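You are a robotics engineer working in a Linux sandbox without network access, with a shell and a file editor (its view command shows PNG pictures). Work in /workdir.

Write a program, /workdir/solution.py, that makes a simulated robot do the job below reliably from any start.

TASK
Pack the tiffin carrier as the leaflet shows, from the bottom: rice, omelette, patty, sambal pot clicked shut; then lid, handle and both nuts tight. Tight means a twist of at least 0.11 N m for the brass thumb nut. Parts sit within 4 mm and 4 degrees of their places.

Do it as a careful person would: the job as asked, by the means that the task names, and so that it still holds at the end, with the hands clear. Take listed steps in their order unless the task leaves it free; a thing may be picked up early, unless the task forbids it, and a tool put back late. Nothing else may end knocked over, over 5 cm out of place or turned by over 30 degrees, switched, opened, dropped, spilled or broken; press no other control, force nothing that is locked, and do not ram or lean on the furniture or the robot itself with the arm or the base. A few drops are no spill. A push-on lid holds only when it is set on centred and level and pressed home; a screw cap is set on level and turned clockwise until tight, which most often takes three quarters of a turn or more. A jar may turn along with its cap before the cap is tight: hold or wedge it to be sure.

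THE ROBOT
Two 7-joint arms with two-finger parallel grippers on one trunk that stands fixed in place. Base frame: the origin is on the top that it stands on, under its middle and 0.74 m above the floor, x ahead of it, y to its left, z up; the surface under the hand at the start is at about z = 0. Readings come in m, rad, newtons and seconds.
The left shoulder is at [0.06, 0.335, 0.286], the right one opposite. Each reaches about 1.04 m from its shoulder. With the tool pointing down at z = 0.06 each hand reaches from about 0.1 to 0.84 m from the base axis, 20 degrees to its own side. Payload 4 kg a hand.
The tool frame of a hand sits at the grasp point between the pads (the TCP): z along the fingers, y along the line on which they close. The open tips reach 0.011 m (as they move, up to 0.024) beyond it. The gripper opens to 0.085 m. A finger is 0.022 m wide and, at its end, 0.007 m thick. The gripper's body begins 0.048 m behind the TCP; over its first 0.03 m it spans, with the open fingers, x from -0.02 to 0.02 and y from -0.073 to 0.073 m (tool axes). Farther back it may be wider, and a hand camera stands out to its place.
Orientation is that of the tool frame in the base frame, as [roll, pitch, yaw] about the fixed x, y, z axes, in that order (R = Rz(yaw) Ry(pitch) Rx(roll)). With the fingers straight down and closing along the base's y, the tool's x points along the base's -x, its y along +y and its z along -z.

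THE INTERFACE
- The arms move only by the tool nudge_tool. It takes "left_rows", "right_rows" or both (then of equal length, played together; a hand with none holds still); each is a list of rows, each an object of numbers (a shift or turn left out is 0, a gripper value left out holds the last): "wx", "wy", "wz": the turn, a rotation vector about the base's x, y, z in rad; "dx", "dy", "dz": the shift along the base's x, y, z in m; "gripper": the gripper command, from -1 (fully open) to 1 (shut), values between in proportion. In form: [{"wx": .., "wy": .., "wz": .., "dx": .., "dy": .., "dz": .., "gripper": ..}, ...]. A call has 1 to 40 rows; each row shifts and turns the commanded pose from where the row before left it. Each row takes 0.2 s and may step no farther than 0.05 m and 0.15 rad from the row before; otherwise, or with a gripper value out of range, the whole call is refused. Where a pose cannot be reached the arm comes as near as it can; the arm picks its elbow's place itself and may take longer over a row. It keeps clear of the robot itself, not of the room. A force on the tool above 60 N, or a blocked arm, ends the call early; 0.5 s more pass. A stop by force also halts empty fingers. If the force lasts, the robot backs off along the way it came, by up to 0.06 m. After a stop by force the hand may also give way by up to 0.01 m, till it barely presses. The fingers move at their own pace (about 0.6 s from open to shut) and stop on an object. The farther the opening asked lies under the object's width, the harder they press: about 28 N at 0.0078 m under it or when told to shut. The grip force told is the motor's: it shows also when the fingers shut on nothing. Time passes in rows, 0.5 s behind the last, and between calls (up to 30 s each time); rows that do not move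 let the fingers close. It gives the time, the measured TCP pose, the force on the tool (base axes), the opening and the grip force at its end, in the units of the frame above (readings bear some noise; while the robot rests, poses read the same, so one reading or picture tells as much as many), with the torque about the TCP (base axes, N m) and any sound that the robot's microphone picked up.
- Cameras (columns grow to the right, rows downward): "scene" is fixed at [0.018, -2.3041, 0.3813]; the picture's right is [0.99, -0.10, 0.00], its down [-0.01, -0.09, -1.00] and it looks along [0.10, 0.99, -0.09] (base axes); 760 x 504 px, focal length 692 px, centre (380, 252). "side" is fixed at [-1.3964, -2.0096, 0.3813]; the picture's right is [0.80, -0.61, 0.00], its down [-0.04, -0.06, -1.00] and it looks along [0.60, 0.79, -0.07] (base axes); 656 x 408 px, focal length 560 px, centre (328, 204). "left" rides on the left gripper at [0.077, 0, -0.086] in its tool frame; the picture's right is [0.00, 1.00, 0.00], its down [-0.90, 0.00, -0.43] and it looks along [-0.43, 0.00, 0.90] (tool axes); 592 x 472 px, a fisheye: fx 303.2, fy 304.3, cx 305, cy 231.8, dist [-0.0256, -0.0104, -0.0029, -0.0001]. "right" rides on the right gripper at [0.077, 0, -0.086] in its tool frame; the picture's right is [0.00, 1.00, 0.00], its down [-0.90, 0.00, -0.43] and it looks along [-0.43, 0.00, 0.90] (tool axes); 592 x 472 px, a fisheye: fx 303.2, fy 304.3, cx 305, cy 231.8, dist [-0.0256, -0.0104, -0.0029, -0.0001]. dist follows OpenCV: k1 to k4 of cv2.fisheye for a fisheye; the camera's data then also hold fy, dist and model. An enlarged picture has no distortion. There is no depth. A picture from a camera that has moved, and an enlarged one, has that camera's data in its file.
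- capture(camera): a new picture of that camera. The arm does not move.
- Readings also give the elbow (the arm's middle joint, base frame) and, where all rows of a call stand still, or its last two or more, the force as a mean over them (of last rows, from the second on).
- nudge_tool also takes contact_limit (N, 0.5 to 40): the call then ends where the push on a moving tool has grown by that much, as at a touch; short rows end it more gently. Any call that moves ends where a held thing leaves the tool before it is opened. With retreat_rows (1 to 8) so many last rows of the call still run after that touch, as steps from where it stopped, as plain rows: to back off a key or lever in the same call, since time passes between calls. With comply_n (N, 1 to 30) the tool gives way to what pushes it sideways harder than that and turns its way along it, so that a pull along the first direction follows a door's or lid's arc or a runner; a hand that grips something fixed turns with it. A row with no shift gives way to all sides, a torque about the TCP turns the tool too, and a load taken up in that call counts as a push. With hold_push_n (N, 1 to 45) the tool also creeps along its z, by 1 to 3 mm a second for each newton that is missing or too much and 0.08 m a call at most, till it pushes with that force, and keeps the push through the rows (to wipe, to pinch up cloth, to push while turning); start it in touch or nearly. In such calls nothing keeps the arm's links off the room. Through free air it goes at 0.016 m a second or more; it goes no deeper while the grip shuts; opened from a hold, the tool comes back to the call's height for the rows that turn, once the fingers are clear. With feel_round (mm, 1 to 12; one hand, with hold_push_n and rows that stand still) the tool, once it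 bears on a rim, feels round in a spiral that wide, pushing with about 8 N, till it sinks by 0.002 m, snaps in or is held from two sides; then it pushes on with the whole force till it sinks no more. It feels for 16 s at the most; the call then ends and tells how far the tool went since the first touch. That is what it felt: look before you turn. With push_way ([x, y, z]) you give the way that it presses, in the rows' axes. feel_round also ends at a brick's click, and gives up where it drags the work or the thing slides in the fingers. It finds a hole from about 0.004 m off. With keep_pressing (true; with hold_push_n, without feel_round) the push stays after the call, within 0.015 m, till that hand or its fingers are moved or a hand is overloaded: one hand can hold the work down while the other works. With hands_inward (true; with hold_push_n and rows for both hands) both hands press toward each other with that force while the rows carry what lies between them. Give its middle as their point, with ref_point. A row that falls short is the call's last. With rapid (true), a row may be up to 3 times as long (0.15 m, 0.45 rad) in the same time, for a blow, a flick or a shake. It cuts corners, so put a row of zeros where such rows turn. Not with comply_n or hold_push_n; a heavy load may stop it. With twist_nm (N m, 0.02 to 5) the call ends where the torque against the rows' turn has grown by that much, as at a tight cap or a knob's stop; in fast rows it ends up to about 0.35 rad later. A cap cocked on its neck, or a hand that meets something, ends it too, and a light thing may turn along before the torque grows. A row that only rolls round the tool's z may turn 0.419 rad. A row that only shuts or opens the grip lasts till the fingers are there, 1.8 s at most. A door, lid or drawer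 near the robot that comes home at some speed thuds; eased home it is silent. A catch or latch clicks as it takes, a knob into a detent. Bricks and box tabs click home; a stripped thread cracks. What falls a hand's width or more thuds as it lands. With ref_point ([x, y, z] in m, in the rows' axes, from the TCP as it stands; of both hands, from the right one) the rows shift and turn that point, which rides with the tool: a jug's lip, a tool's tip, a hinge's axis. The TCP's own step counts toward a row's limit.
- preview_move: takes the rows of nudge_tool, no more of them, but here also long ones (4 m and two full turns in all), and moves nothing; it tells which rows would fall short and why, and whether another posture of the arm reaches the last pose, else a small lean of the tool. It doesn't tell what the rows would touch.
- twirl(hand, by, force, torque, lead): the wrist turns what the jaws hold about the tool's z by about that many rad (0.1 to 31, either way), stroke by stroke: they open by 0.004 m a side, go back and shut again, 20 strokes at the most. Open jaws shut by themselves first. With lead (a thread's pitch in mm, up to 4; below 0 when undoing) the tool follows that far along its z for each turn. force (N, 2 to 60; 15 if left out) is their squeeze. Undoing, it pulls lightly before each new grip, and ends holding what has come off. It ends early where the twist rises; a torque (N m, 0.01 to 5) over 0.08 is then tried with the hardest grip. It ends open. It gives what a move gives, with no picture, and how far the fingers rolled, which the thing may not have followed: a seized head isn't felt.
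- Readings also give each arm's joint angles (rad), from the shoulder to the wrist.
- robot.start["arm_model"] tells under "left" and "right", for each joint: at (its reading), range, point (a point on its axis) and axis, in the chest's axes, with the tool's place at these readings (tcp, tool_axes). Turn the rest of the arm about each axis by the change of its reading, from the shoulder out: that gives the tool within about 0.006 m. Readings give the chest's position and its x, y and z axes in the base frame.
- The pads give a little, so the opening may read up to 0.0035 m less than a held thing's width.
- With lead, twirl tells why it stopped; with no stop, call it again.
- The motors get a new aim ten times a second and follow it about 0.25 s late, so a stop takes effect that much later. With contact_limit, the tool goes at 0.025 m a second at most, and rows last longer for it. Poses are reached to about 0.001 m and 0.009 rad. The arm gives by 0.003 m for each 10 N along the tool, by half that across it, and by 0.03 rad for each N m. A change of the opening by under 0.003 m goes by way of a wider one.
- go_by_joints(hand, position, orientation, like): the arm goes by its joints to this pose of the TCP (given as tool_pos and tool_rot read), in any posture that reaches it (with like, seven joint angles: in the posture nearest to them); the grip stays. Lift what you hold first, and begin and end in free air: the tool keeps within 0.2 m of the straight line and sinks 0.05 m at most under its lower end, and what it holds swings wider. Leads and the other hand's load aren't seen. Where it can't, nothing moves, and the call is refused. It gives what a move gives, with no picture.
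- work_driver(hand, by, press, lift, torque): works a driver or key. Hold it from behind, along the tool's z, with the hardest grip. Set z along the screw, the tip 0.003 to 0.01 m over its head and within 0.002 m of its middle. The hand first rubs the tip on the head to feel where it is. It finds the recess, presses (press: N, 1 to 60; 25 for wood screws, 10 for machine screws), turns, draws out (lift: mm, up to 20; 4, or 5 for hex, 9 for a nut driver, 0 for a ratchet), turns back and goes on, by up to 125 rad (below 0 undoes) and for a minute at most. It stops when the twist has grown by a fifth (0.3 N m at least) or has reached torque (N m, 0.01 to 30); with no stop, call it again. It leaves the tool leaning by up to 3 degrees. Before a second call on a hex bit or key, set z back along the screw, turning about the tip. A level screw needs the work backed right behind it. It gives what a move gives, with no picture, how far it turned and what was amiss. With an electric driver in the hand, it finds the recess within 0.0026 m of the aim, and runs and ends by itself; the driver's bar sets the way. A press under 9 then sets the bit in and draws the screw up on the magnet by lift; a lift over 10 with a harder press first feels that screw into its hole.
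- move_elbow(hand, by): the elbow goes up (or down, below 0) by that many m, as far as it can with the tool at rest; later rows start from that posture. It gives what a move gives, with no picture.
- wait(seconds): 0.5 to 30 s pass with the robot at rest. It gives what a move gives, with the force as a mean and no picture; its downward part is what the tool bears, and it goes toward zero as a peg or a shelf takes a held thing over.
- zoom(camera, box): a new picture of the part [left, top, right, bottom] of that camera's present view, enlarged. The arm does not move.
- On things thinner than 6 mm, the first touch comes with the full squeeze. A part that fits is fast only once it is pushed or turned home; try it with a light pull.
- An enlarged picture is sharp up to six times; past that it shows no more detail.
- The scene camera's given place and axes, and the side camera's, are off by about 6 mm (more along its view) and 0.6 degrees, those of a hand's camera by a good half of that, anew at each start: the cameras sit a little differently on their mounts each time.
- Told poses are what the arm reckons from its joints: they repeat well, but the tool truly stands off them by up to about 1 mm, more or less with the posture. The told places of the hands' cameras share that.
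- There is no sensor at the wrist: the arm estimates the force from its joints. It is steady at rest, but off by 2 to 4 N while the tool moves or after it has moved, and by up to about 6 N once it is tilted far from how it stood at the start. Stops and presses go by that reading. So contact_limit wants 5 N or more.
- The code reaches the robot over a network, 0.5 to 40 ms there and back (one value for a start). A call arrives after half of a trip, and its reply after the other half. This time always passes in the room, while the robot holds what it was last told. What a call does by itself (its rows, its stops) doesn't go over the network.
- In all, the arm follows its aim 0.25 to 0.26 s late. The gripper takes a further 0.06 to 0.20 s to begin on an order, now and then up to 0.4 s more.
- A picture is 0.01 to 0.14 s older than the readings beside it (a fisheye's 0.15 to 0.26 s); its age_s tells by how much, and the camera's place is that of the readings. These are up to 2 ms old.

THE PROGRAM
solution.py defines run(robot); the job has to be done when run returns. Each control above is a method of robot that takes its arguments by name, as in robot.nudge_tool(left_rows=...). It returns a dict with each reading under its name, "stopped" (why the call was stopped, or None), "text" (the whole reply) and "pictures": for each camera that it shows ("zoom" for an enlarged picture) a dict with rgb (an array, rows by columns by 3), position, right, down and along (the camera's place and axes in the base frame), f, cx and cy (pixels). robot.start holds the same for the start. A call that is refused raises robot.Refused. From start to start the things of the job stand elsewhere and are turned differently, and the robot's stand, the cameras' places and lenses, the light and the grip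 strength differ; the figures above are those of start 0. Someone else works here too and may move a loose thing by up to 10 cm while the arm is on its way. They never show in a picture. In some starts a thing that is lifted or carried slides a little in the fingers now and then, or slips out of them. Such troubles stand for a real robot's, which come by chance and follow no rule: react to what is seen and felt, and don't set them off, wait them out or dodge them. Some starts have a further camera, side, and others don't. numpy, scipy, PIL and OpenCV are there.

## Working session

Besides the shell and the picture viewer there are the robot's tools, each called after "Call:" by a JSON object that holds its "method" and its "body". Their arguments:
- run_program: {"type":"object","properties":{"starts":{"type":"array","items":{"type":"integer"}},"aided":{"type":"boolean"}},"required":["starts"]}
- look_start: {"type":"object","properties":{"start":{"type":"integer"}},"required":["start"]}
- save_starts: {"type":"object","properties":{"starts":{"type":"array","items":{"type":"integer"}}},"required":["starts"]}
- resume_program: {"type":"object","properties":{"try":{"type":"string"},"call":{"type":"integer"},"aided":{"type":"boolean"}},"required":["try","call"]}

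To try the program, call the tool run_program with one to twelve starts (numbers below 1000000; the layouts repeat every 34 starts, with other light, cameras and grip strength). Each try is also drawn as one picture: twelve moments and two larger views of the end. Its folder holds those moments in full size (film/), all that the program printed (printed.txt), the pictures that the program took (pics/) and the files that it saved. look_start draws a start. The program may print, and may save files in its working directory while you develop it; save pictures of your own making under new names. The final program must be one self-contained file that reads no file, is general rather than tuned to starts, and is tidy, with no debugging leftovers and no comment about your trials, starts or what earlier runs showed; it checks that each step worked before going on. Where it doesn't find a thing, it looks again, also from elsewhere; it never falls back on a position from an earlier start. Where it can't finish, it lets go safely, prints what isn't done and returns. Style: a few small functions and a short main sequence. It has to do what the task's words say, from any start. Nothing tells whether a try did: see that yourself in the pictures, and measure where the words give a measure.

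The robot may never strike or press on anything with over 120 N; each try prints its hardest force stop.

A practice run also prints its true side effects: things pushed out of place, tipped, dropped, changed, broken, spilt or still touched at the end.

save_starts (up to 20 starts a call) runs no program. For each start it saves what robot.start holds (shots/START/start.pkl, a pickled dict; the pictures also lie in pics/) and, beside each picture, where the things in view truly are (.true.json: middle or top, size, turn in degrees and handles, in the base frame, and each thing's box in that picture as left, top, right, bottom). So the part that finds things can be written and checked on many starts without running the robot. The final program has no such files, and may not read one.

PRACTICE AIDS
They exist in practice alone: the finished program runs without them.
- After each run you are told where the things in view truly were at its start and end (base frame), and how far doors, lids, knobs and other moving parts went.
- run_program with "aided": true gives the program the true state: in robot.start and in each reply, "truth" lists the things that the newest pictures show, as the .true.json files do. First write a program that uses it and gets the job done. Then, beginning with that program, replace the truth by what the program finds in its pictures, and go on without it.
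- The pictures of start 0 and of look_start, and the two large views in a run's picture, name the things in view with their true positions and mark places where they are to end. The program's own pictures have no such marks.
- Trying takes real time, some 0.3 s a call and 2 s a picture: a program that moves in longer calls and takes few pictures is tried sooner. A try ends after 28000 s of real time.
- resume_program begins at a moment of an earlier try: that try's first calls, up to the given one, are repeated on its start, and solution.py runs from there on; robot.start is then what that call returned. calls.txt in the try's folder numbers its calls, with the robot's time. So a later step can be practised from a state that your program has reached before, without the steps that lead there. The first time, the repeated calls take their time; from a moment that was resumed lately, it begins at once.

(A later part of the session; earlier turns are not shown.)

Call:
{"method": "run_program", "body": {"starts": [8,13,0,9,2,17], "aided": true}}

```text
start 8: the program ran to its end; ended at 525 s after 343 calls; force stops 0; side effects: none; picture: runs/009_start8/film.png
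truly, at the start (base frame, m): tiffin frame middle [0.247, -0.004, 0.119], turned 106.0 degrees; enamel tin middle [0.211, 0.207, 0.031], turned -67.0 degrees; enamel tin middle [0.413, 0.212, 0.031], turned -90.0 degrees; enamel tin middle [0.303, -0.202, 0.031], turned 178.0 degrees; enamel tin middle [0.456, -0.218, 0.031], turned 91.0 degrees; rice mound middle [0.374, 0.388, 0.024], turned -148.0 degrees; spring onion omelette middle [0.227, 0.386, 0.017], turned -43.0 degrees; potato patty middle [0.359, -0.498, 0.011], turned -125.0 degrees; sambal pot middle [0.593, -0.325, 0.012], turned -129.0 degrees; enamel lid middle [0.494, 0.377, 0.02], turned 78.0 degrees; carrying handle middle [0.447, -0.043, 0.032], turned -113.0 degrees; sambal pot lid middle [0.113, -0.159, 0.006], turned 91.0 degrees; brass thumb nut middle [0.353, -0.299, 0.016], turned 39.0 degrees; brass thumb nut middle [0.293, -0.494, 0.008], turned -81.0 degrees; tiffin leaflet middle [0.628, 0.012, 0.133], turned -91.0 degrees; beige prep board middle [0.338, 0.012, 0.004], turned -90.0 degrees
truly, at the end (base frame, m): tiffin frame middle [0.247, -0.004, 0.119], turned 106.0 degrees; enamel tin middle [0.248, -0.003, 0.036], turned -74.0 degrees; enamel tin middle [0.248, -0.004, 0.078], turned -74.0 degrees; enamel tin middle [0.248, -0.004, 0.12], turned -74.0 degrees; enamel tin middle [0.248, -0.003, 0.162], turned 106.0 degrees; spring onion omelette middle [0.248, -0.004, 0.067], turned -77.0 degrees; potato patty middle [0.249, -0.003, 0.111], turned -40.0 degrees; sambal pot middle [0.593, -0.325, 0.012], turned -129.0 degrees; enamel lid middle [0.494, 0.377, 0.02], turned 78.0 degrees; carrying handle middle [0.447, -0.043, 0.032], turned -113.0 degrees; sambal pot lid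 middle [0.113, -0.159, 0.006], turned 91.0 degrees; brass thumb nut middle [0.353, -0.299, 0.016], turned 39.0 degrees; brass thumb nut middle [0.293, -0.494, 0.008], turned -81.0 degrees; beige prep board middle [0.338, 0.012, 0.004], turned -90.0 degrees
Traceback (most recent call last):
  File "solution.py", line 1254, in insist
    raise Trouble("too many attempts")
<run_path>.Trouble: too many attempts
real 925 s, robot 525 s, calls 343, cpu 30, seated 7 ['trouble: there is no way to take hold of the sambal pot', 'trouble: there is no way to take hold of the sambal pot', 'trouble: there is no way to take hold of the sambal pot']

start 13: the program ran to its end; ended at 776 s after 478 calls; force stops 0; side effects: none; picture: runs/009_start13/film.png
truly, at the start (base frame, m): tiffin frame middle [0.28, 0.066, 0.119], turned 97.0 degrees; enamel tin middle [0.2, 0.224, 0.031], turned 180.0 degrees; enamel tin middle [0.415, 0.246, 0.031], turned 9.0 degrees; enamel tin middle [0.184, -0.199, 0.031], turned -157.0 degrees; enamel tin middle [0.413, -0.188, 0.031], turned -90.0 degrees; rice mound middle [0.314, 0.51, 0.016], turned 156.0 degrees; spring onion omelette middle [0.259, 0.392, 0.017], turned -135.0 degrees; potato patty middle [0.156, -0.505, 0.011], turned 139.0 degrees; sambal pot middle [0.367, -0.511, 0.012], turned 159.0 degrees; enamel lid middle [0.614, 0.362, 0.012], turned -3.0 degrees; carrying handle middle [0.453, 0.012, 0.032], turned -90.0 degrees; sambal pot lid middle [0.297, -0.364, 0.014], turned -96.0 degrees; brass thumb nut middle [0.179, -0.323, 0.016], turned 91.0 degrees; brass thumb nut middle [0.621, -0.373, 0.008], turned 113.0 degrees; beige prep board middle [0.338, 0.012, 0.004], turned -90.0 degrees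; tiffin leaflet middle [0.625, -0.026, 0.133], turned -92.0 degrees
truly, at the end (base frame, m): tiffin frame middle [0.28, 0.067, 0.119], turned 98.0 degrees; enamel tin middle [0.281, 0.066, 0.036], turned -83.0 degrees; enamel tin middle [0.28, 0.067, 0.078], turned -83.0 degrees; enamel tin middle [0.28, 0.067, 0.12], turned -82.0 degrees; enamel tin middle [0.279, 0.066, 0.162], turned -83.0 degrees; rice mound middle [0.279, 0.067, 0.032], turned 104.0 degrees; spring onion omelette middle [0.28, 0.068, 0.067], turned -167.0 degrees; potato patty middle [0.281, 0.067, 0.111], turned 103.0 degrees; sambal pot middle [0.367, -0.511, 0.012], turned 159.0 degrees; enamel lid middle [0.614, 0.362, 0.012], turned -3.0 degrees; carrying handle middle [0.453, 0.012, 0.032], turned -90.0 degrees; sambal pot lid middle [0.297, -0.364, 0.014], turned -96.0 degrees; brass thumb nut middle [0.179, -0.323, 0.016], turned 91.0 degrees; brass thumb nut middle [0.621, -0.373, 0.008], turned 113.0 degrees; beige prep board middle [0.338, 0.012, 0.004], turned -90.0 degrees; tiffin leaflet middle [0.626, -0.026, 0.133], turned -92.0 degrees
Traceback (most recent call last):
  File "solution.py", line 1254, in insist
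    raise Trouble("too many attempts")
<run_path>.Trouble: too many attempts
real 1326 s, robot 776 s, calls 478, cpu 56, seated 7 ['trouble: stopped in row 5 (right hand): the held thing left the tool; ', 'trouble: stopped (left hand): the held thing left the tool; the comman', 'trouble: the patty is not where it was', 'trouble: stopped in row 6 (right hand): the held thing left the tool; ', 'trouble: there is no way to take hold of the sambal pot']

start 0: the program ran to its end; ended at 624 s after 385 calls; force stops 0; side effects: none; picture: runs/009_start0/film.png
truly, at the start (base frame, m): tiffin frame middle [0.269, 0.201, 0.119], turned -12.0 degrees; enamel tin middle [0.218, 0.391, 0.031], turned -130.0 degrees; enamel tin middle [0.413, 0.412, 0.031], turned -90.0 degrees; enamel tin middle [0.197, 0.021, 0.031], turned -157.0 degrees; enamel tin middle [0.436, 0.052, 0.031], turned 176.0 degrees; rice mound middle [0.576, 0.492, 0.016], turned -128.0 degrees; spring onion omelette middle [0.309, 0.601, 0.017], turned 137.0 degrees; potato patty middle [0.498, -0.247, 0.016], turned 80.0 degrees; sambal pot middle [0.379, -0.159, 0.02], turned 79.0 degrees; enamel lid middle [0.164, 0.613, 0.018], turned 166.0 degrees; carrying handle middle [0.453, 0.212, 0.032], turned -90.0 degrees; sambal pot lid middle [0.467, -0.159, 0.014], turned -34.0 degrees; brass thumb nut middle [0.328, 0.071, 0.016], turned 11.0 degrees; brass thumb nut middle [0.17, -0.222, 0.011], turned 154.0 degrees; beige prep board middle [0.338, 0.212, 0.004], turned -90.0 degrees; tiffin leaflet middle [0.635, 0.206, 0.133], turned -90.0 degrees
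truly, at the end (base frame, m): tiffin frame middle [0.268, 0.201, 0.119], turned -11.0 degrees; enamel tin middle [0.269, 0.201, 0.036], turned 169.0 degrees; enamel tin middle [0.268, 0.2, 0.078], turned 169.0 degrees; enamel tin middle [0.268, 0.201, 0.12], turned 170.0 degrees; enamel tin middle [0.268, 0.2, 0.162], turned 169.0 degrees; rice mound middle [0.268, 0.2, 0.032], turned 121.0 degrees; potato patty middle [0.269, 0.2, 0.111], turned 149.0 degrees; sambal pot middle [0.379, -0.159, 0.02], turned 79.0 degrees; enamel lid middle [0.164, 0.613, 0.018], turned 166.0 degrees; carrying handle middle [0.453, 0.212, 0.032], turned -90.0 degrees; sambal pot lid middle [0.467, -0.159, 0.014], turned -34.0 degrees; brass thumb nut middle [0.328, 0.071, 0.016], turned 11.0 degrees; brass thumb nut middle [0.17, -0.222, 0.011], turned 154.0 degrees; white prep board middle [0.293, -0.117, -0.116], turned -90.0 degrees; beige prep board middle [0.338, 0.212, 0.004], turned -90.0 degrees
Traceback (most recent call last):
  File "solution.py", line 1254, in insist
    raise Trouble("too many attempts")
<run_path>.Trouble: too many attempts
real 1010 s, robot 624 s, calls 385, cpu 31, seated 7 ['trouble: the left arm fell short', 'trouble: the left arm fell short', 'trouble: the left arm fell short']

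start 9: the program ran to its end; ended at 208 s after 129 calls; force stops 0; side effects: none; picture: runs/009_start9/film.png
truly, at the start (base frame, m): tiffin frame middle [0.323, 0.012, 0.119], turned -90.0 degrees; enamel tin middle [0.258, 0.212, 0.031], turned -90.0 degrees; enamel tin middle [0.413, 0.212, 0.031], turned -90.0 degrees; enamel tin middle [0.162, -0.158, 0.029], turned 169.0 degrees; enamel tin middle [0.433, -0.208, 0.031], turned 105.0 degrees; rice mound middle [0.17, 0.345, 0.022], turned -107.0 degrees; spring onion omelette middle [0.267, 0.459, 0.017], turned -46.0 degrees; potato patty middle [0.17, -0.314, 0.017], turned 146.0 degrees; sambal pot middle [0.29, -0.115, 0.02], turned -80.0 degrees; enamel lid middle [0.465, 0.442, 0.02], turned 168.0 degrees; carrying handle middle [0.494, 0.008, 0.032], turned -84.0 degrees; sambal pot lid middle [0.207, -0.452, 0.011], turned 70.0 degrees; brass thumb nut middle [0.439, -0.031, 0.016], turned -178.0 degrees; brass thumb nut middle [0.512, -0.388, 0.012], turned 94.0 degrees; beige prep board middle [0.338, 0.012, 0.004], turned -90.0 degrees; tiffin leaflet middle [0.628, -0.004, 0.133], turned -91.0 degrees
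truly, at the end (base frame, m): tiffin frame middle [0.323, 0.012, 0.119], turned -90.0 degrees; enamel tin middle [0.323, 0.012, 0.036], turned -90.0 degrees; enamel tin middle [0.413, 0.212, 0.031], turned -90.0 degrees; enamel tin middle [0.162, -0.158, 0.029], turned 169.0 degrees; enamel tin middle [0.433, -0.208, 0.031], turned 105.0 degrees; rice mound middle [0.562, 0.316, 0.016], turned -157.0 degrees; spring onion omelette middle [0.267, 0.459, 0.017], turned -46.0 degrees; potato patty middle [0.17, -0.314, 0.017], turned 146.0 degrees; sambal pot middle [0.29, -0.115, 0.02], turned -80.0 degrees; enamel lid middle [0.465, 0.442, 0.02], turned 168.0 degrees; carrying handle middle [0.494, 0.008, 0.032], turned -84.0 degrees; sambal pot lid middle [0.207, -0.452, 0.011], turned 70.0 degrees; brass thumb nut middle [0.439, -0.031, 0.016], turned -178.0 degrees; brass thumb nut middle [0.512, -0.388, 0.012], turned 94.0 degrees; tiffin leaflet middle [0.628, -0.004, 0.133], turned -91.0 degrees; beige prep board middle [0.338, 0.012, 0.004], turned -90.0 degrees
Traceback (most recent call last):
  File "solution.py", line 1254, in insist
    raise Trouble("too many attempts")
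<run_path>.Trouble: too many attempts
real 330 s, robot 208 s, calls 129, cpu 23, seated 1 ['trouble: go_by_joints was refused: it found no way there; nothing move', 'trouble: stopped (left hand): the held thing left the tool; the comman', 'trouble: stopped in row 6 (left hand): the held thing left the tool; t']

start 2: the program ran to its end; ended at 699 s after 460 calls; force stops 0; side effects: none; picture: runs/009_start2/film.png
truly, at the start (base frame, m): tiffin frame middle [0.353, 0.087, 0.119], turned 86.0 degrees; enamel tin middle [0.192, 0.321, 0.031], turned -102.0 degrees; enamel tin middle [0.4, 0.322, 0.031], turned -72.0 degrees; enamel tin middle [0.148, -0.042, 0.028], turned -157.0 degrees; enamel tin middle [0.413, -0.088, 0.031], turned -90.0 degrees; rice mound middle [0.195, 0.468, 0.024], turned 102.0 degrees; spring onion omelette middle [0.22, 0.566, 0.016], turned 163.0 degrees; potato patty middle [0.332, -0.321, 0.019], turned -87.0 degrees; sambal pot middle [0.589, -0.272, 0.012], turned 39.0 degrees; enamel lid middle [0.46, 0.573, 0.018], turned 62.0 degrees; carrying handle middle [0.453, 0.112, 0.032], turned -90.0 degrees; sambal pot lid middle [0.361, -0.228, 0.014], turned -74.0 degrees; brass thumb nut middle [0.019, -0.169, 0.008], turned -74.0 degrees; brass thumb nut middle [0.451, -0.333, 0.016], turned 31.0 degrees; beige prep board middle [0.338, 0.112, 0.004], turned -90.0 degrees; tiffin leaflet middle [0.631, 0.093, 0.133], turned -90.0 degrees
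truly, at the end (base frame, m): tiffin frame middle [0.353, 0.087, 0.119], turned 86.0 degrees; enamel tin middle [0.355, 0.088, 0.036], turned -94.0 degrees; enamel tin middle [0.354, 0.088, 0.078], turned -94.0 degrees; enamel tin middle [0.354, 0.088, 0.12], turned -94.0 degrees; enamel tin middle [0.354, 0.088, 0.162], turned -94.0 degrees; rice mound middle [0.354, 0.089, 0.032], turned -162.0 degrees; spring onion omelette middle [0.354, 0.088, 0.067], turned 58.0 degrees; potato patty middle [0.355, 0.089, 0.111], turned -31.0 degrees; sambal pot middle [0.355, 0.09, 0.155], turned 55.0 degrees; enamel lid middle [0.46, 0.573, 0.018], turned 62.0 degrees; carrying handle middle [0.453, 0.112, 0.032], turned -90.0 degrees; sambal pot lid middle [0.355, 0.09, 0.166], turned -38.0 degrees; brass thumb nut middle [0.019, -0.169, 0.008], turned -74.0 degrees; brass thumb nut middle [0.451, -0.333, 0.016], turned 31.0 degrees; beige prep board middle [0.338, 0.112, 0.004], turned -90.0 degrees; tiffin leaflet middle [0.631, 0.093, 0.133], turned -90.0 degrees
Traceback (most recent call last):
  File "solution.py", line 1254, in insist
    raise Trouble("too many attempts")
<run_path>.Trouble: too many attempts
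real 1259 s, robot 699 s, calls 460, cpu 32, seated 9 ['trouble: the right arm fell short', 'trouble: the right arm fell short', 'trouble: the right arm fell short']

start 17: the program ran to its end; ended at 763 s after 454 calls; force stops 0; side effects: none; picture: runs/009_start17/film.png
truly, at the start (base frame, m): tiffin frame middle [0.25, -0.201, 0.119], turned 31.0 degrees; enamel tin middle [0.253, 0.054, 0.031], turned -120.0 degrees; enamel tin middle [0.413, 0.022, 0.031], turned -89.0 degrees; enamel tin middle [0.177, -0.533, 0.03], turned -78.0 degrees; enamel tin middle [0.419, -0.378, 0.031], turned -89.0 degrees; rice mound middle [0.15, 0.21, 0.02], turned -146.0 degrees; spring onion omelette middle [0.282, 0.315, 0.009], turned 69.0 degrees; potato patty middle [0.502, -0.679, 0.011], turned -58.0 degrees; sambal pot middle [0.597, -0.466, 0.012], turned -138.0 degrees; enamel lid middle [0.495, 0.203, 0.02], turned -8.0 degrees; carrying handle middle [0.456, -0.178, 0.032], turned -89.0 degrees; sambal pot lid middle [0.523, -0.593, 0.01], turned -14.0 degrees; brass thumb nut middle [0.289, -0.427, 0.016], turned -171.0 degrees; brass thumb nut middle [0.35, -0.737, 0.008], turned 180.0 degrees; tiffin leaflet middle [0.626, -0.174, 0.133], turned -92.0 degrees; beige prep board middle [0.341, -0.179, 0.004], turned -89.0 degrees
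truly, at the end (base frame, m): tiffin frame middle [0.25, -0.201, 0.119], turned 31.0 degrees; enamel tin middle [0.251, -0.201, 0.036], turned -149.0 degrees; enamel tin middle [0.251, -0.201, 0.078], turned 31.0 degrees; enamel tin middle [0.251, -0.202, 0.12], turned 31.0 degrees; enamel tin middle [0.251, -0.202, 0.162], turned 31.0 degrees; rice mound middle [0.252, -0.201, 0.032], turned 145.0 degrees; spring onion omelette middle [0.251, -0.201, 0.067], turned -41.0 degrees; potato patty middle [0.251, -0.201, 0.111], turned 34.0 degrees; sambal pot middle [0.597, -0.466, 0.012], turned -138.0 degrees; enamel lid middle [0.495, 0.203, 0.02], turned -8.0 degrees; carrying handle middle [0.456, -0.178, 0.032], turned -89.0 degrees; sambal pot lid middle [0.523, -0.593, 0.01], turned -14.0 degrees; brass thumb nut middle [0.289, -0.427, 0.016], turned -171.0 degrees; brass thumb nut middle [0.35, -0.737, 0.008], turned 180.0 degrees; beige prep board middle [0.341, -0.179, 0.004], turned -89.0 degrees; tiffin leaflet middle [0.626, -0.174, 0.133], turned -92.0 degrees
Traceback (most recent call last):
  File "solution.py", line 1254, in insist
    raise Trouble("too many attempts")
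<run_path>.Trouble: too many attempts
real 1233 s, robot 763 s, calls 454, cpu 46, seated 7 ['trouble: the tin is not where it was', 'trouble: stopped in row 1 (right hand): the held thing left the tool; ', 'trouble: there is no way to take hold of the sambal pot', 'trouble: there is no way to take hold of the sambal pot', 'trouble: there is no way to take hold of the sambal pot']
```

```bash
cd /workdir; cut -c1-210 runs/009_start2/out.txt | grep -v '^  File\|^    ' | head -120
```

```text
[23 34s] survey 13 board [336.97 113.85  -0.04] frame [352.73  86.84  84.98]
[23 34s] PACK tin
[23 34s]  plan tin right lean 0 
[29 53s]   locate tin 0.78 at [192.14 320.2    7.24] tilt 0.6 | err [-0.05 -0.65] foot 8 tilt 0 dyaw 0.1 moved 1.3
[32 58s]   squeeze w 3.6 g 38.3
[39 66s]   rod 0.86 [0.54 0.34 0.02] err [-0.55 -0.65  0.18]
[42 69s]   rod 0.84 [2.83 0.21 0.03] err [-0.61 -0.59 -0.34]
[45 77s]   hold 0.63 [ 1.38 -0.04 -0.99 -0.04 -0.48  1.15] at [353.44  86.06 254.09] tilt 0.5 | err [ 0.29 -0.81] foot 253 tilt 1 dyaw 0.1 g 37.8
[51 84s]   hold 0.60 [ 0.19 -0.22 -0.41 -0.05 -0.27  0.25] at [354.43  87.28 199.57] tilt 0.5 | err [-0.75 -0.68] foot 199 tilt 1 dyaw 0.3 g 38.1
[56 88s]   hold 0.64 [ 0.3  -0.07  0.4   0.02 -0.33  0.09] at [354.35  87.   188.86] tilt 0.6 | err [-0.88 -0.98] foot 187 tilt 1 dyaw -0.1 g 37.7
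[57 97s]   lower 0.9 F [-0.2, -0.4, 0.4] off [-0.11 -0.13] stop
[61 101s]   locate tin 0.78 at [354.31  87.12  11.81] tilt 0.2 | err [ 0.23 -0.85] foot 13 tilt 0 dyaw -0.0 moved 0.5
[61 101s]  seated [  -0.01    0.05    3.9    -0.46    0.46 -179.99]
[61 101s] PACK rice
[61 101s]  plan rice left lean 23 relay
[68 120s]   locate rice 0.42 at [191.38 465.87   8.07] tilt 0.2 | err [-3.6 -2.1] foot 8 tilt 0 moved 4.2
[75 130s]   squeeze w 54.5 g 3.1
[82 149s]   lower 1.3 F [-1.6, -1.8, 1.5] off [0.39 0.14] 
[84 152s]  plan rice left lean 0 
[91 168s]   locate rice 0.54 at [314.99 631.95  -0.  ] tilt 0.0 | err [0.99 0.95] foot 0 tilt 0 moved 3.4
[96 175s]   squeeze w 55.2 g 3.0
[104 186s]   rod 0.72 [0.35 0.56 0.02] err [-0.2  -0.07  0.19]
[107 189s]   rod 0.70 [0.31 0.72 0.03] err [-0.3   0.1  -0.35]
[110 194s]   hold 0.73 [-0.52 -0.    2.44  0.   -5.18  0.  ] at [354.75  86.6  257.66] tilt 4.7 | err [ 1.41 -0.98] foot 255 tilt 1 g 2.9
[116 208s]   hold 0.76 [ 0.21  0.04 -0.21  0.01  0.08  0.  ] at [353.76  87.88  26.  ] tilt 0.7 | err [ 1.63 -1.14] foot 20 tilt 6 g 3.6
[119 211s]   lower 3.5 F [-2.1, -1.9, 4.8] off [ 0.22 -0.15] 
[123 215s]   locate rice 0.68 at [354.95  87.76  18.77] tilt 0.7 | err [ 0.83 -0.24] foot 17 tilt 0 moved 0.2
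[123 215s]  seated [ 0.04 -0.32 10.86 -0.06  0.22 60.11]
[123 215s] PACK tin
[123 215s]  plan tin left lean 0 
[129 225s]   locate tin 0.78 at [400.27 322.37   7.49] tilt 0.3 | err [0.27 0.24] foot 8 tilt 0 dyaw -0.6 moved 0.8
[132 230s]   squeeze w 3.6 g 37.8
[138 237s]   rod 0.69 [0.24 0.49 0.03] err [0.04 0.5  0.19]
[141 240s]   rod 0.71 [0.27 0.39 0.01] err [-0.04  0.41 -0.36]
[144 244s]   hold 0.64 [ 0.67 -0.3  -0.16 -0.02  0.53 -0.89] at [355.    88.6  253.93] tilt 0.5 | err [0.83 0.67] foot 254 tilt 1 dyaw -0.1 g 37.7
[150 251s]   hold 0.64 [ 0.16  0.12 -0.13 -0.01 -0.19 -0.1 ] at [353.49  87.34 200.11] tilt 0.6 | err [0.34 0.17] foot 200 tilt 1 dyaw 0.1 g 38.1
[154 254s]   hold 0.63 [-0.08  0.31 -0.29  0.18  0.17  0.35] at [354.45  89.3  188.51] tilt 0.4 | err [0.33 0.2 ] foot 188 tilt 1 dyaw 0.3 g 38.0
[155 261s]   lower 0.5 F [-1.0, -1.2, 3.3] off [0.5  0.21] stop
[159 265s]   locate tin 0.80 at [354.28  88.2   54.05] tilt 0.3 | err [0.4  0.21] foot 55 tilt 0 dyaw -0.0 moved 0.5
[159 265s]  seated [ 0.11  0.3  46.15  0.79  0.28  0.02]
[159 265s] PACK omelette
[159 265s]  plan omelette left lean 0 
[166 276s]   locate omelette 0.82 at [220.19 563.74   7.87] tilt 15.9 | err [0.19 0.02] foot -3 tilt 19 moved 1.1
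[166 276s]  plan omelette left lean 16 
[171 283s]   locate omelette 0.86 at [219.98 563.41   7.67] tilt 16.0 | err [-0.02 -0.29] foot -3 tilt 19 moved 0.4
[177 292s]   squeeze w 54.8 g 4.8
[187 306s]   rod 0.69 [-0.43 -0.47  0.03] err [-0.39 -0.01  0.19]
[190 309s]   rod 0.71 [-0.05 -0.42  0.03] err [-0.08  0.05 -0.34]
[193 314s]   hold 0.92 [-0.02 -0.05  0.61  0.14 -0.75 -0.  ] at [354.41  88.88 256.85] tilt 0.7 | err [ 0.46 -0.21] foot 255 tilt 3 g 4.6
[198 325s]   hold 0.97 [ 0.09  0.1   0.01  0.11 -0.66 -0.  ] at [354.34  86.83  70.17] tilt 0.2 | err [ 0.33 -0.2 ] foot 69 tilt 1 g 4.9
[202 329s]   lower 2.0 F [0.4, -1.0, 1.3] off [0.02 0.11] 
[206 333s]   locate omelette 0.96 at [354.39  87.68  59.4 ] tilt 0.7 | err [ 0.29 -0.35] foot 59 tilt 0 moved 0.1
[206 333s]  seated [ 0.08 -0.1  51.5  -0.14  0.08 59.79]
[206 333s] PACK tin
[206 333s]  plan tin left lean 6 
[211 342s]   locate tin 0.87 at [150.53 -42.54   5.09] tilt 6.3 | err [-0.01 -0.43] foot -4 tilt 6 dyaw 0.3 moved 1.1
[216 349s]   squeeze w 3.6 g 38.2
[223 359s]   rod 0.72 [0.42 0.12 0.04] err [0.04 0.14 0.2 ]
[226 362s]   rod 0.73 [0.19 0.09 0.  ] err [ 0.11  0.09 -0.37]
[229 366s]   hold 0.61 [ 0.71 -0.09 -1.43  0.13  0.21 -0.54] at [353.97  88.3  253.05] tilt 0.3 | err [-0.16  0.31] foot 253 tilt 1 dyaw -0.3 g 37.9
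[235 373s]   hold 0.61 [-0.03  0.18 -0.29  0.16  0.11 -0.18] at [354.13  87.84 199.3 ] tilt 0.6 | err [-0.07 -0.32] foot 198 tilt 1 dyaw 0.1 g 37.4
[238 375s]   hold 0.61 [ 0.11  0.15 -0.12  0.11 -0.09  0.33] at [354.09  88.06 188.18] tilt 0.6 | err [-0.07 -0.14] foot 187 tilt 1 dyaw 0.4 g 38.2
[239 380s]   lower -0.1 F [2.3, 1.2, 1.7] off [-0.04  0.21] stop
[243 384s]   locate tin 0.74 at [353.58  87.65  95.85] tilt 0.7 | err [-0.19 -0.22] foot 97 tilt 0 dyaw 0.3 moved 0.2
[243 384s]  seated [ 0.02  0.69 87.96  1.05  0.59  0.23]
[243 384s] PACK patty
[243 384s]  plan patty right lean 0 
[250 402s]   locate patty 0.90 at [ 331.73 -320.86    7.92] tilt 0.1 | err [-0.28  0.13] foot 8 tilt 0 moved 0.4
[253 408s]   ! nudge_tool  stopped in row 3 (right hand): the held thing left the tool; the commanded pose is now the measured one
[255 411s]   ! nudge_tool  stopped in row 3 (right hand): the held thing left the tool; the commanded pose is now the measured one
[259 416s]   squeeze w 48.8 g 3.0
[266 426s]   rod 0.76 [-0.38 -0.36  0.01] err [-0.35 -0.24  0.18]
[269 429s]   rod 0.78 [-0.26 -0.47  0.01] err [-0.15 -0.35 -0.36]
[272 436s]   hold 0.83 [ 2.86  0.04 -3.21 -0.03 -5.21 -0.  ] at [352.59  84.59 252.51] tilt 4.8 | err [-0.97 -0.66] foot 255 tilt 1 g 3.4
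[277 445s]   hold 0.89 [ 0.3   0.   -0.37  0.02 -0.28  0.  ] at [354.15  86.97 111.03] tilt 0.5 | err [-0.94 -1.  ] foot 111 tilt 6 g 3.0
[279 447s]   lower 1.4 F [0.6, 0.2, -1.5] off [-0.05 -0.59] 
[283 451s]   locate patty 0.60 at [354.65  88.94 100.66] tilt 0.6 | err [-0.46 -0.11] foot 101 tilt 0 moved 2.4
[283 451s]  seated [  1.83  -0.62  92.74  -0.1    0.03 149.64]
[283 451s] PACK tin
[283 451s]  plan tin right lean 0 
[288 459s]   locate tin 0.88 at [412.51 -88.4    7.46] tilt 0.1 | err [-0.47 -0.41] foot 8 tilt 0 dyaw 0.2 moved 2.0
[294 467s]   squeeze w 3.6 g 37.9
[300 475s]   rod 0.87 [-0.   -0.08  0.03] err [-0.35 -0.37  0.19]
[303 478s]   rod 0.82 [-0.05  0.06  0.03] err [-0.2  -0.24 -0.34]
[306 486s]   hold 0.62 [ 0.9   0.08 -0.93  0.13 -0.29  0.46] at [353.34  84.88 254.6 ] tilt 0.5 | err [-0.87 -0.1 ] foot 255 tilt 1 dyaw 0.3 g 37.4
[312 492s]   hold 0.63 [ 0.07 -0.23 -0.47  0.1  -0.12  0.09] at [353.32  86.7  199.83] tilt 0.7 | err [-0.93 -0.42] foot 200 tilt 1 dyaw 0.4 g 37.9
[318 498s]   hold 0.64 [ 0.05 -0.21 -0.15 -0.02 -0.11 -0.03] at [353.41  87.09 188.43] tilt 0.7 | err [-0.88 -0.91] foot 189 tilt 1 dyaw -0.1 g 38.4
[319 501s]   lower 0.2 F [0.8, -0.1, -1.1] off [-0.35  0.09] stop
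[323 505s]   locate tin 0.77 at [353.28  87.56 137.63] tilt 0.2 | err [-0.68 -0.54] foot 139 tilt 0 dyaw -0.2 moved 0.3
[323 505s]  seated [  0.52   0.3  129.73   0.02  -0.96 179.78]
[323 505s] PACK sambal pot
[323 505s]  plan sambal pot right lean 0 
[330 514s]   locate sambal pot 0.72 at [ 588.7  -271.75   -0.72] tilt 0.2 | err [-0.25  0.25] foot 0 tilt 0 moved 2.0
[334 521s]   squeeze w 48.0 g 41.9
[342 532s]   rod 0.71 [-0.13  0.1   0.02] err [-0.47 -0.2   0.18]
[345 534s]   rod 0.77 [-0.06  0.08  0.01] err [-0.27 -0.23 -0.36]
[348 541s]   hold 0.54 [ 1.25  0.02 -0.25  0.06 -0.13  0.  ] at [352.42  86.7  254.63] tilt 0.4 | err [-0.66 -0.3 ] foot 255 tilt 1 g 41.9
[353 549s]   hold 0.70 [ 0.12  0.01 -0.3  -0.02  0.03 -0.  ] at [353.12  87.15 152.33] tilt 0.4 | err [-0.97 -0.87] foot 154 tilt 1 g 41.8
[354 550s]   lower 1.3 F [0.4, 0.2, -1.1] off [-0.07  0.22] stop
[358 554s]   locate sambal pot 0.78 at [353.2   87.02 141.3 ] tilt 0.7 | err [-0.67 -0.9 ] foot 143 tilt 0 moved 0.4
[358 554s]  seated [ -0.08   0.22 133.4    1.32  -0.79 119.97]
[358 554s] PACK pot lid
[358 554s]  plan pot lid right lean 0 
[363 562s]   locate pot lid 0.97 at [ 360.66 -227.92    8.07] tilt 0.3 | err [-0.36  0.07] foot 8 tilt 0 moved 0.7
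[368 568s]   squeeze w 48.0 g 41.6
[374 577s]   rod 0.71 [-0.06 -0.18  0.01] err [-0.53 -0.39  0.18]
[377 580s]   rod 0.81 [-0.08 -0.11  0.01] err [-0.35 -0.34 -0.36]
[380 586s]   hold 0.83 [-0.05  0.02  0.48 -0.01 -0.11  0.11] at [354.12  85.95 256.58] tilt 0.4 | err [ 0.09 -0.04] foot 257 tilt 1 g 41.9
[385 594s]   hold 0.86 [-0.06  0.04  0.17  0.13 -0.04  0.  ] at [352.87  86.86 169.85] tilt 0.5 | err [-0.17 -0.17] foot 170 tilt 0 g 42.3
[386 595s]   ! nudge_tool snap stopped in row 5 (right hand): the force on the tool changed by as much as was asked; the commanded pose now lies on the row's line, as far along as the tool got
[386 595s]   lower 2.0 F [0.7, 3.0, -2.5] off [0.63 0.8 ] stop
[390 599s]   locate pot lid 0.99 at [353.43  87.92 160.09] tilt 0.4 | err [-0.6 -0.1] foot 160 tilt 0 moved 0.3
[390 599s]  seated [  1.06  -0.18 152.19   0.05  -0.26 150.13]
[393 601s]   locate pot lid 0.99 at [353.37  88.13 160.16] tilt 0.2 | err [-0.64  0.11] foot 160 tilt 0 moved 0.2
[397 608s]   squeeze w 48.0 g 42.0
trouble: the right arm fell short
[418 638s] survey 4 board [339.31 113.58  -0.08] frame [354.54  87.4   86.08]
[423 646s]   locate pot lid 0.98 at [353.95  88.99 160.15] tilt 0.1 | err [-0.05 -0.02] foot 160 tilt 0 moved 1.2
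[426 651s]   squeeze w 48.0 g 41.4
trouble: the right arm fell short
```

```bash
cd /workdir; for s in 9 13 17 0; do echo == $s; cut -c1-230 runs/009_start$s/out.txt | grep -B5 -A1 '^trouble' | head -48; done
```

```text
== 9
[59 89s]  seated [-0.01 -0.78  5.33 -0.38 -0.22 -0.39]
[59 89s] PACK rice
[59 89s]  plan rice left lean 33 relay
[65 99s]   locate rice 0.41 at [173.23 344.97   6.57] tilt 13.3 | err [ 0.76 -0.02] foot -2 tilt 14 moved 1.1
[78 118s]   squeeze w 52.4 g 3.4
trouble: go_by_joints was refused: it found no way there; nothing moved
[82 124s]   ! go_by_joints thud stopped (left hand): the held thing left the tool; the commanded pose is now the measured one
trouble: stopped (left hand): the held thing left the tool; the commanded pose is now the measured one
[97 146s] survey 12 board [339.4   14.73   0.04] frame [321.61  13.29  90.04]
--
[118 191s]   lower 1.4 F [0.1, -0.8, 2.5] off [ 0.66 -0.3 ] 
[120 194s]  plan rice left lean 0 
[125 201s]   locate rice 0.51 at [562.38 315.54   0.04] tilt 0.0 | err [ 0.38 -0.45] foot 0 tilt 0 moved 2.8
[128 206s]   squeeze w 55.3 g 3.2
[129 208s]   ! nudge_tool  stopped in row 6 (left hand): the held thing left the tool; the commanded pose is now the measured one
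trouble: stopped in row 6 (left hand): the held thing left the tool; the commanded pose is now the measured one
Traceback (most recent call last):
== 13
[23 28s] PACK tin
[23 28s]  plan tin right lean 0 
[30 51s]   locate tin 0.82 at [199.36 224.16   7.92] tilt 0.1 | err [-0.66  0.2 ] foot 8 tilt 0 dyaw 0.1 moved 1.2
[35 58s]   squeeze w 3.6 g 31.3
[36 60s]   ! nudge_tool  stopped in row 5 (right hand): the held thing left the tool; the commanded pose is now the measured one
trouble: stopped in row 5 (right hand): the held thing left the tool; the commanded pose is now the measured one
[55 92s] survey 13 board [336.08  10.9    0.04] frame [280.15  65.79  95.66]
--
[193 317s]   lower 1.9 F [-0.1, 1.2, 1.3] off [ 0.19 -0.07] 
[195 320s]  plan omelette left lean 0 
[202 328s]   locate omelette 0.96 at [435.27 510.49  -0.05] tilt 0.1 | err [-0.74 -0.51] foot 0 tilt 0 moved 0.6
[206 334s]   squeeze w 54.4 g 4.6
[210 341s]   ! go_by_joints thud stopped (left hand): the held thing left the tool; the commanded pose is now the measured one
trouble: stopped (left hand): the held thing left the tool; the commanded pose is now the measured one
[226 367s] survey 10 board [336.73   9.36   0.06] frame [280.18  67.49  97.88]
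--
[292 474s]   lower 1.8 F [-1.8, 2.2, 0.6] off [-0.52 -0.42] stop
[296 477s]   locate tin 0.78 at [279.68  67.02  96.41] tilt 0.1 | err [-0.31  0.07] foot 97 tilt 0 dyaw -0.3 moved 0.1
[296 477s]  seated [-0.34  0.56 88.49  0.16  0.19 -0.17]
[296 477s] PACK patty
[296 477s]  plan patty right lean 23 relay
trouble: the patty is not where it was
[320 523s] survey 8 board [336.4   12.47   0.06] frame [280.34  67.57  97.82]
--
[380 624s] PACK tin
[380 624s]  plan tin right lean 0 
[386 634s]   locate tin 0.86 at [ 413.48 -187.93    7.73] tilt 0.1 | err [0.48 0.04] foot 8 tilt 0 dyaw 0.2 moved 0.5
[390 640s]   squeeze w 3.6 g 31.1
[392 644s]   ! nudge_tool thud stopped in row 6 (right hand): the held thing left the tool; the commanded pose is now the measured one
trouble: stopped in row 6 (right hand): the held thing left the tool; the commanded pose is now the measured one
[409 666s] survey 7 board [338.32  12.19   0.25] frame [279.84  67.05  97.85]
--
[438 714s]   hold 0.68 [-0.09 -0.03 -0.01 -0.01  0.1   0.15] at [279.4   67.74 189.68] tilt 0.1 | err [-0.6  -0.29] foot 190 tilt 0 dyaw 0.3 g 30.7
[439 717s]   lower 2.0 F [0.3, -0.3, 1.2] off [-0.9  -0.83] stop
[443 722s]   locate tin 0.80 at [279.08  66.05 139.  ] tilt 0.1 | err [0.11 0.08] foot 139 tilt 0 dyaw 0.8 moved 0.2
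[443 722s]  seated [ -0.65   0.91 131.08   0.23  -0.31 179.93]
[443 722s] PACK sambal pot
trouble: there is no way to take hold of the sambal pot
[461 748s] survey 6 board [336.41  12.35   0.08] frame [280.13  67.02  97.84]
[461 748s] PACK sambal pot
trouble: there is no way to take hold of the sambal pot
[478 776s] survey 6 board [336.12  12.77   0.01] frame [280.13  67.02  97.84]
[478 776s] PACK sambal pot
trouble: there is no way to take hold of the sambal pot
Traceback (most recent call last):
== 17
[22 37s] survey 13 board [ 339.84 -177.66    0.58] frame [ 251.01 -202.43   30.46]
[22 37s] PACK tin
[22 37s]  plan tin left lean 0 
trouble: the tin is not where it was
[45 74s] survey 13 board [ 339.7  -177.47    0.65] frame [ 250.76 -202.47   30.62]
--
[356 604s] PACK tin
[356 604s]  plan tin right lean 0 
[361 614s]   locate tin 0.90 at [ 418.7  -377.94    7.58] tilt 0.1 | err [-0.34  0.07] foot 8 tilt 0 dyaw -0.3 moved 0.8
[366 621s]   squeeze w 3.7 g 20.7
[368 623s]   ! nudge_tool  stopped in row 1 (right hand): the held thing left the tool; the commanded pose is now the measured one
trouble: stopped in row 1 (right hand): the held thing left the tool; the commanded pose is now the measured one
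[385 652s] survey 7 board [ 339.75 -178.34    0.58] frame [ 250.85 -202.21   30.76]
--
[414 707s]   hold 0.61 [-0.11 -0.08  0.07 -0.11  0.04  0.03] at [ 250.65 -202.4   189.93] tilt 0.3 | err [-0.44 -0.31] foot 190 tilt 0 dyaw -0.2 g 20.4
[415 710s]   lower 0.8 F [-0.2, -0.9, 1.1] off [-1.04 -0.7 ] stop
[419 714s]   locate tin 0.76 at [ 250.58 -202.6   138.16] tilt 0.3 | err [-0.39 -0.5 ] foot 139 tilt 0 dyaw -0.3 moved 1.1
[419 714s]  seated [ -0.24  -0.49 130.16   0.42  -0.09 179.95]
[419 714s] PACK sambal pot
trouble: there is no way to take hold of the sambal pot
[437 740s] survey 6 board [ 339.99 -177.98    0.52] frame [ 250.97 -202.42   30.78]
[437 740s] PACK sambal pot
trouble: there is no way to take hold of the sambal pot
[454 763s] survey 6 board [ 339.91 -178.41    0.55] frame [ 250.97 -202.42   30.78]
[454 763s] PACK sambal pot
trouble: there is no way to take hold of the sambal pot
Traceback (most recent call last):
== 0
[331 531s]   lower 0.7 F [-0.1, -1.2, -0.2] off [ 0.27 -0.31] stop
[335 535s]   locate tin 0.69 at [267.88 200.67 137.65] tilt 0.2 | err [-0.05  0.62] foot 139 tilt 0 dyaw 0.1 moved 0.6
[335 535s]  seated [ -0.04  -0.01 129.6   -0.28  -0.36   0.09]
[335 535s] PACK sambal pot
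[335 535s]  plan sambal pot left lean 0 
trouble: the left arm fell short
[355 566s] survey 6 board [336.87 213.61  -0.09] frame [268.15 200.19 168.97]
[355 566s] PACK sambal pot
[355 566s]  plan sambal pot left lean 0 
trouble: the left arm fell short
[379 607s] survey 6 board [336.48 214.61  -0.07] frame [268.15 200.19 168.97]
[379 607s] PACK sambal pot
[379 607s]  plan sambal pot left lean 0 
trouble: the left arm fell short
Traceback (most recent call last):
```

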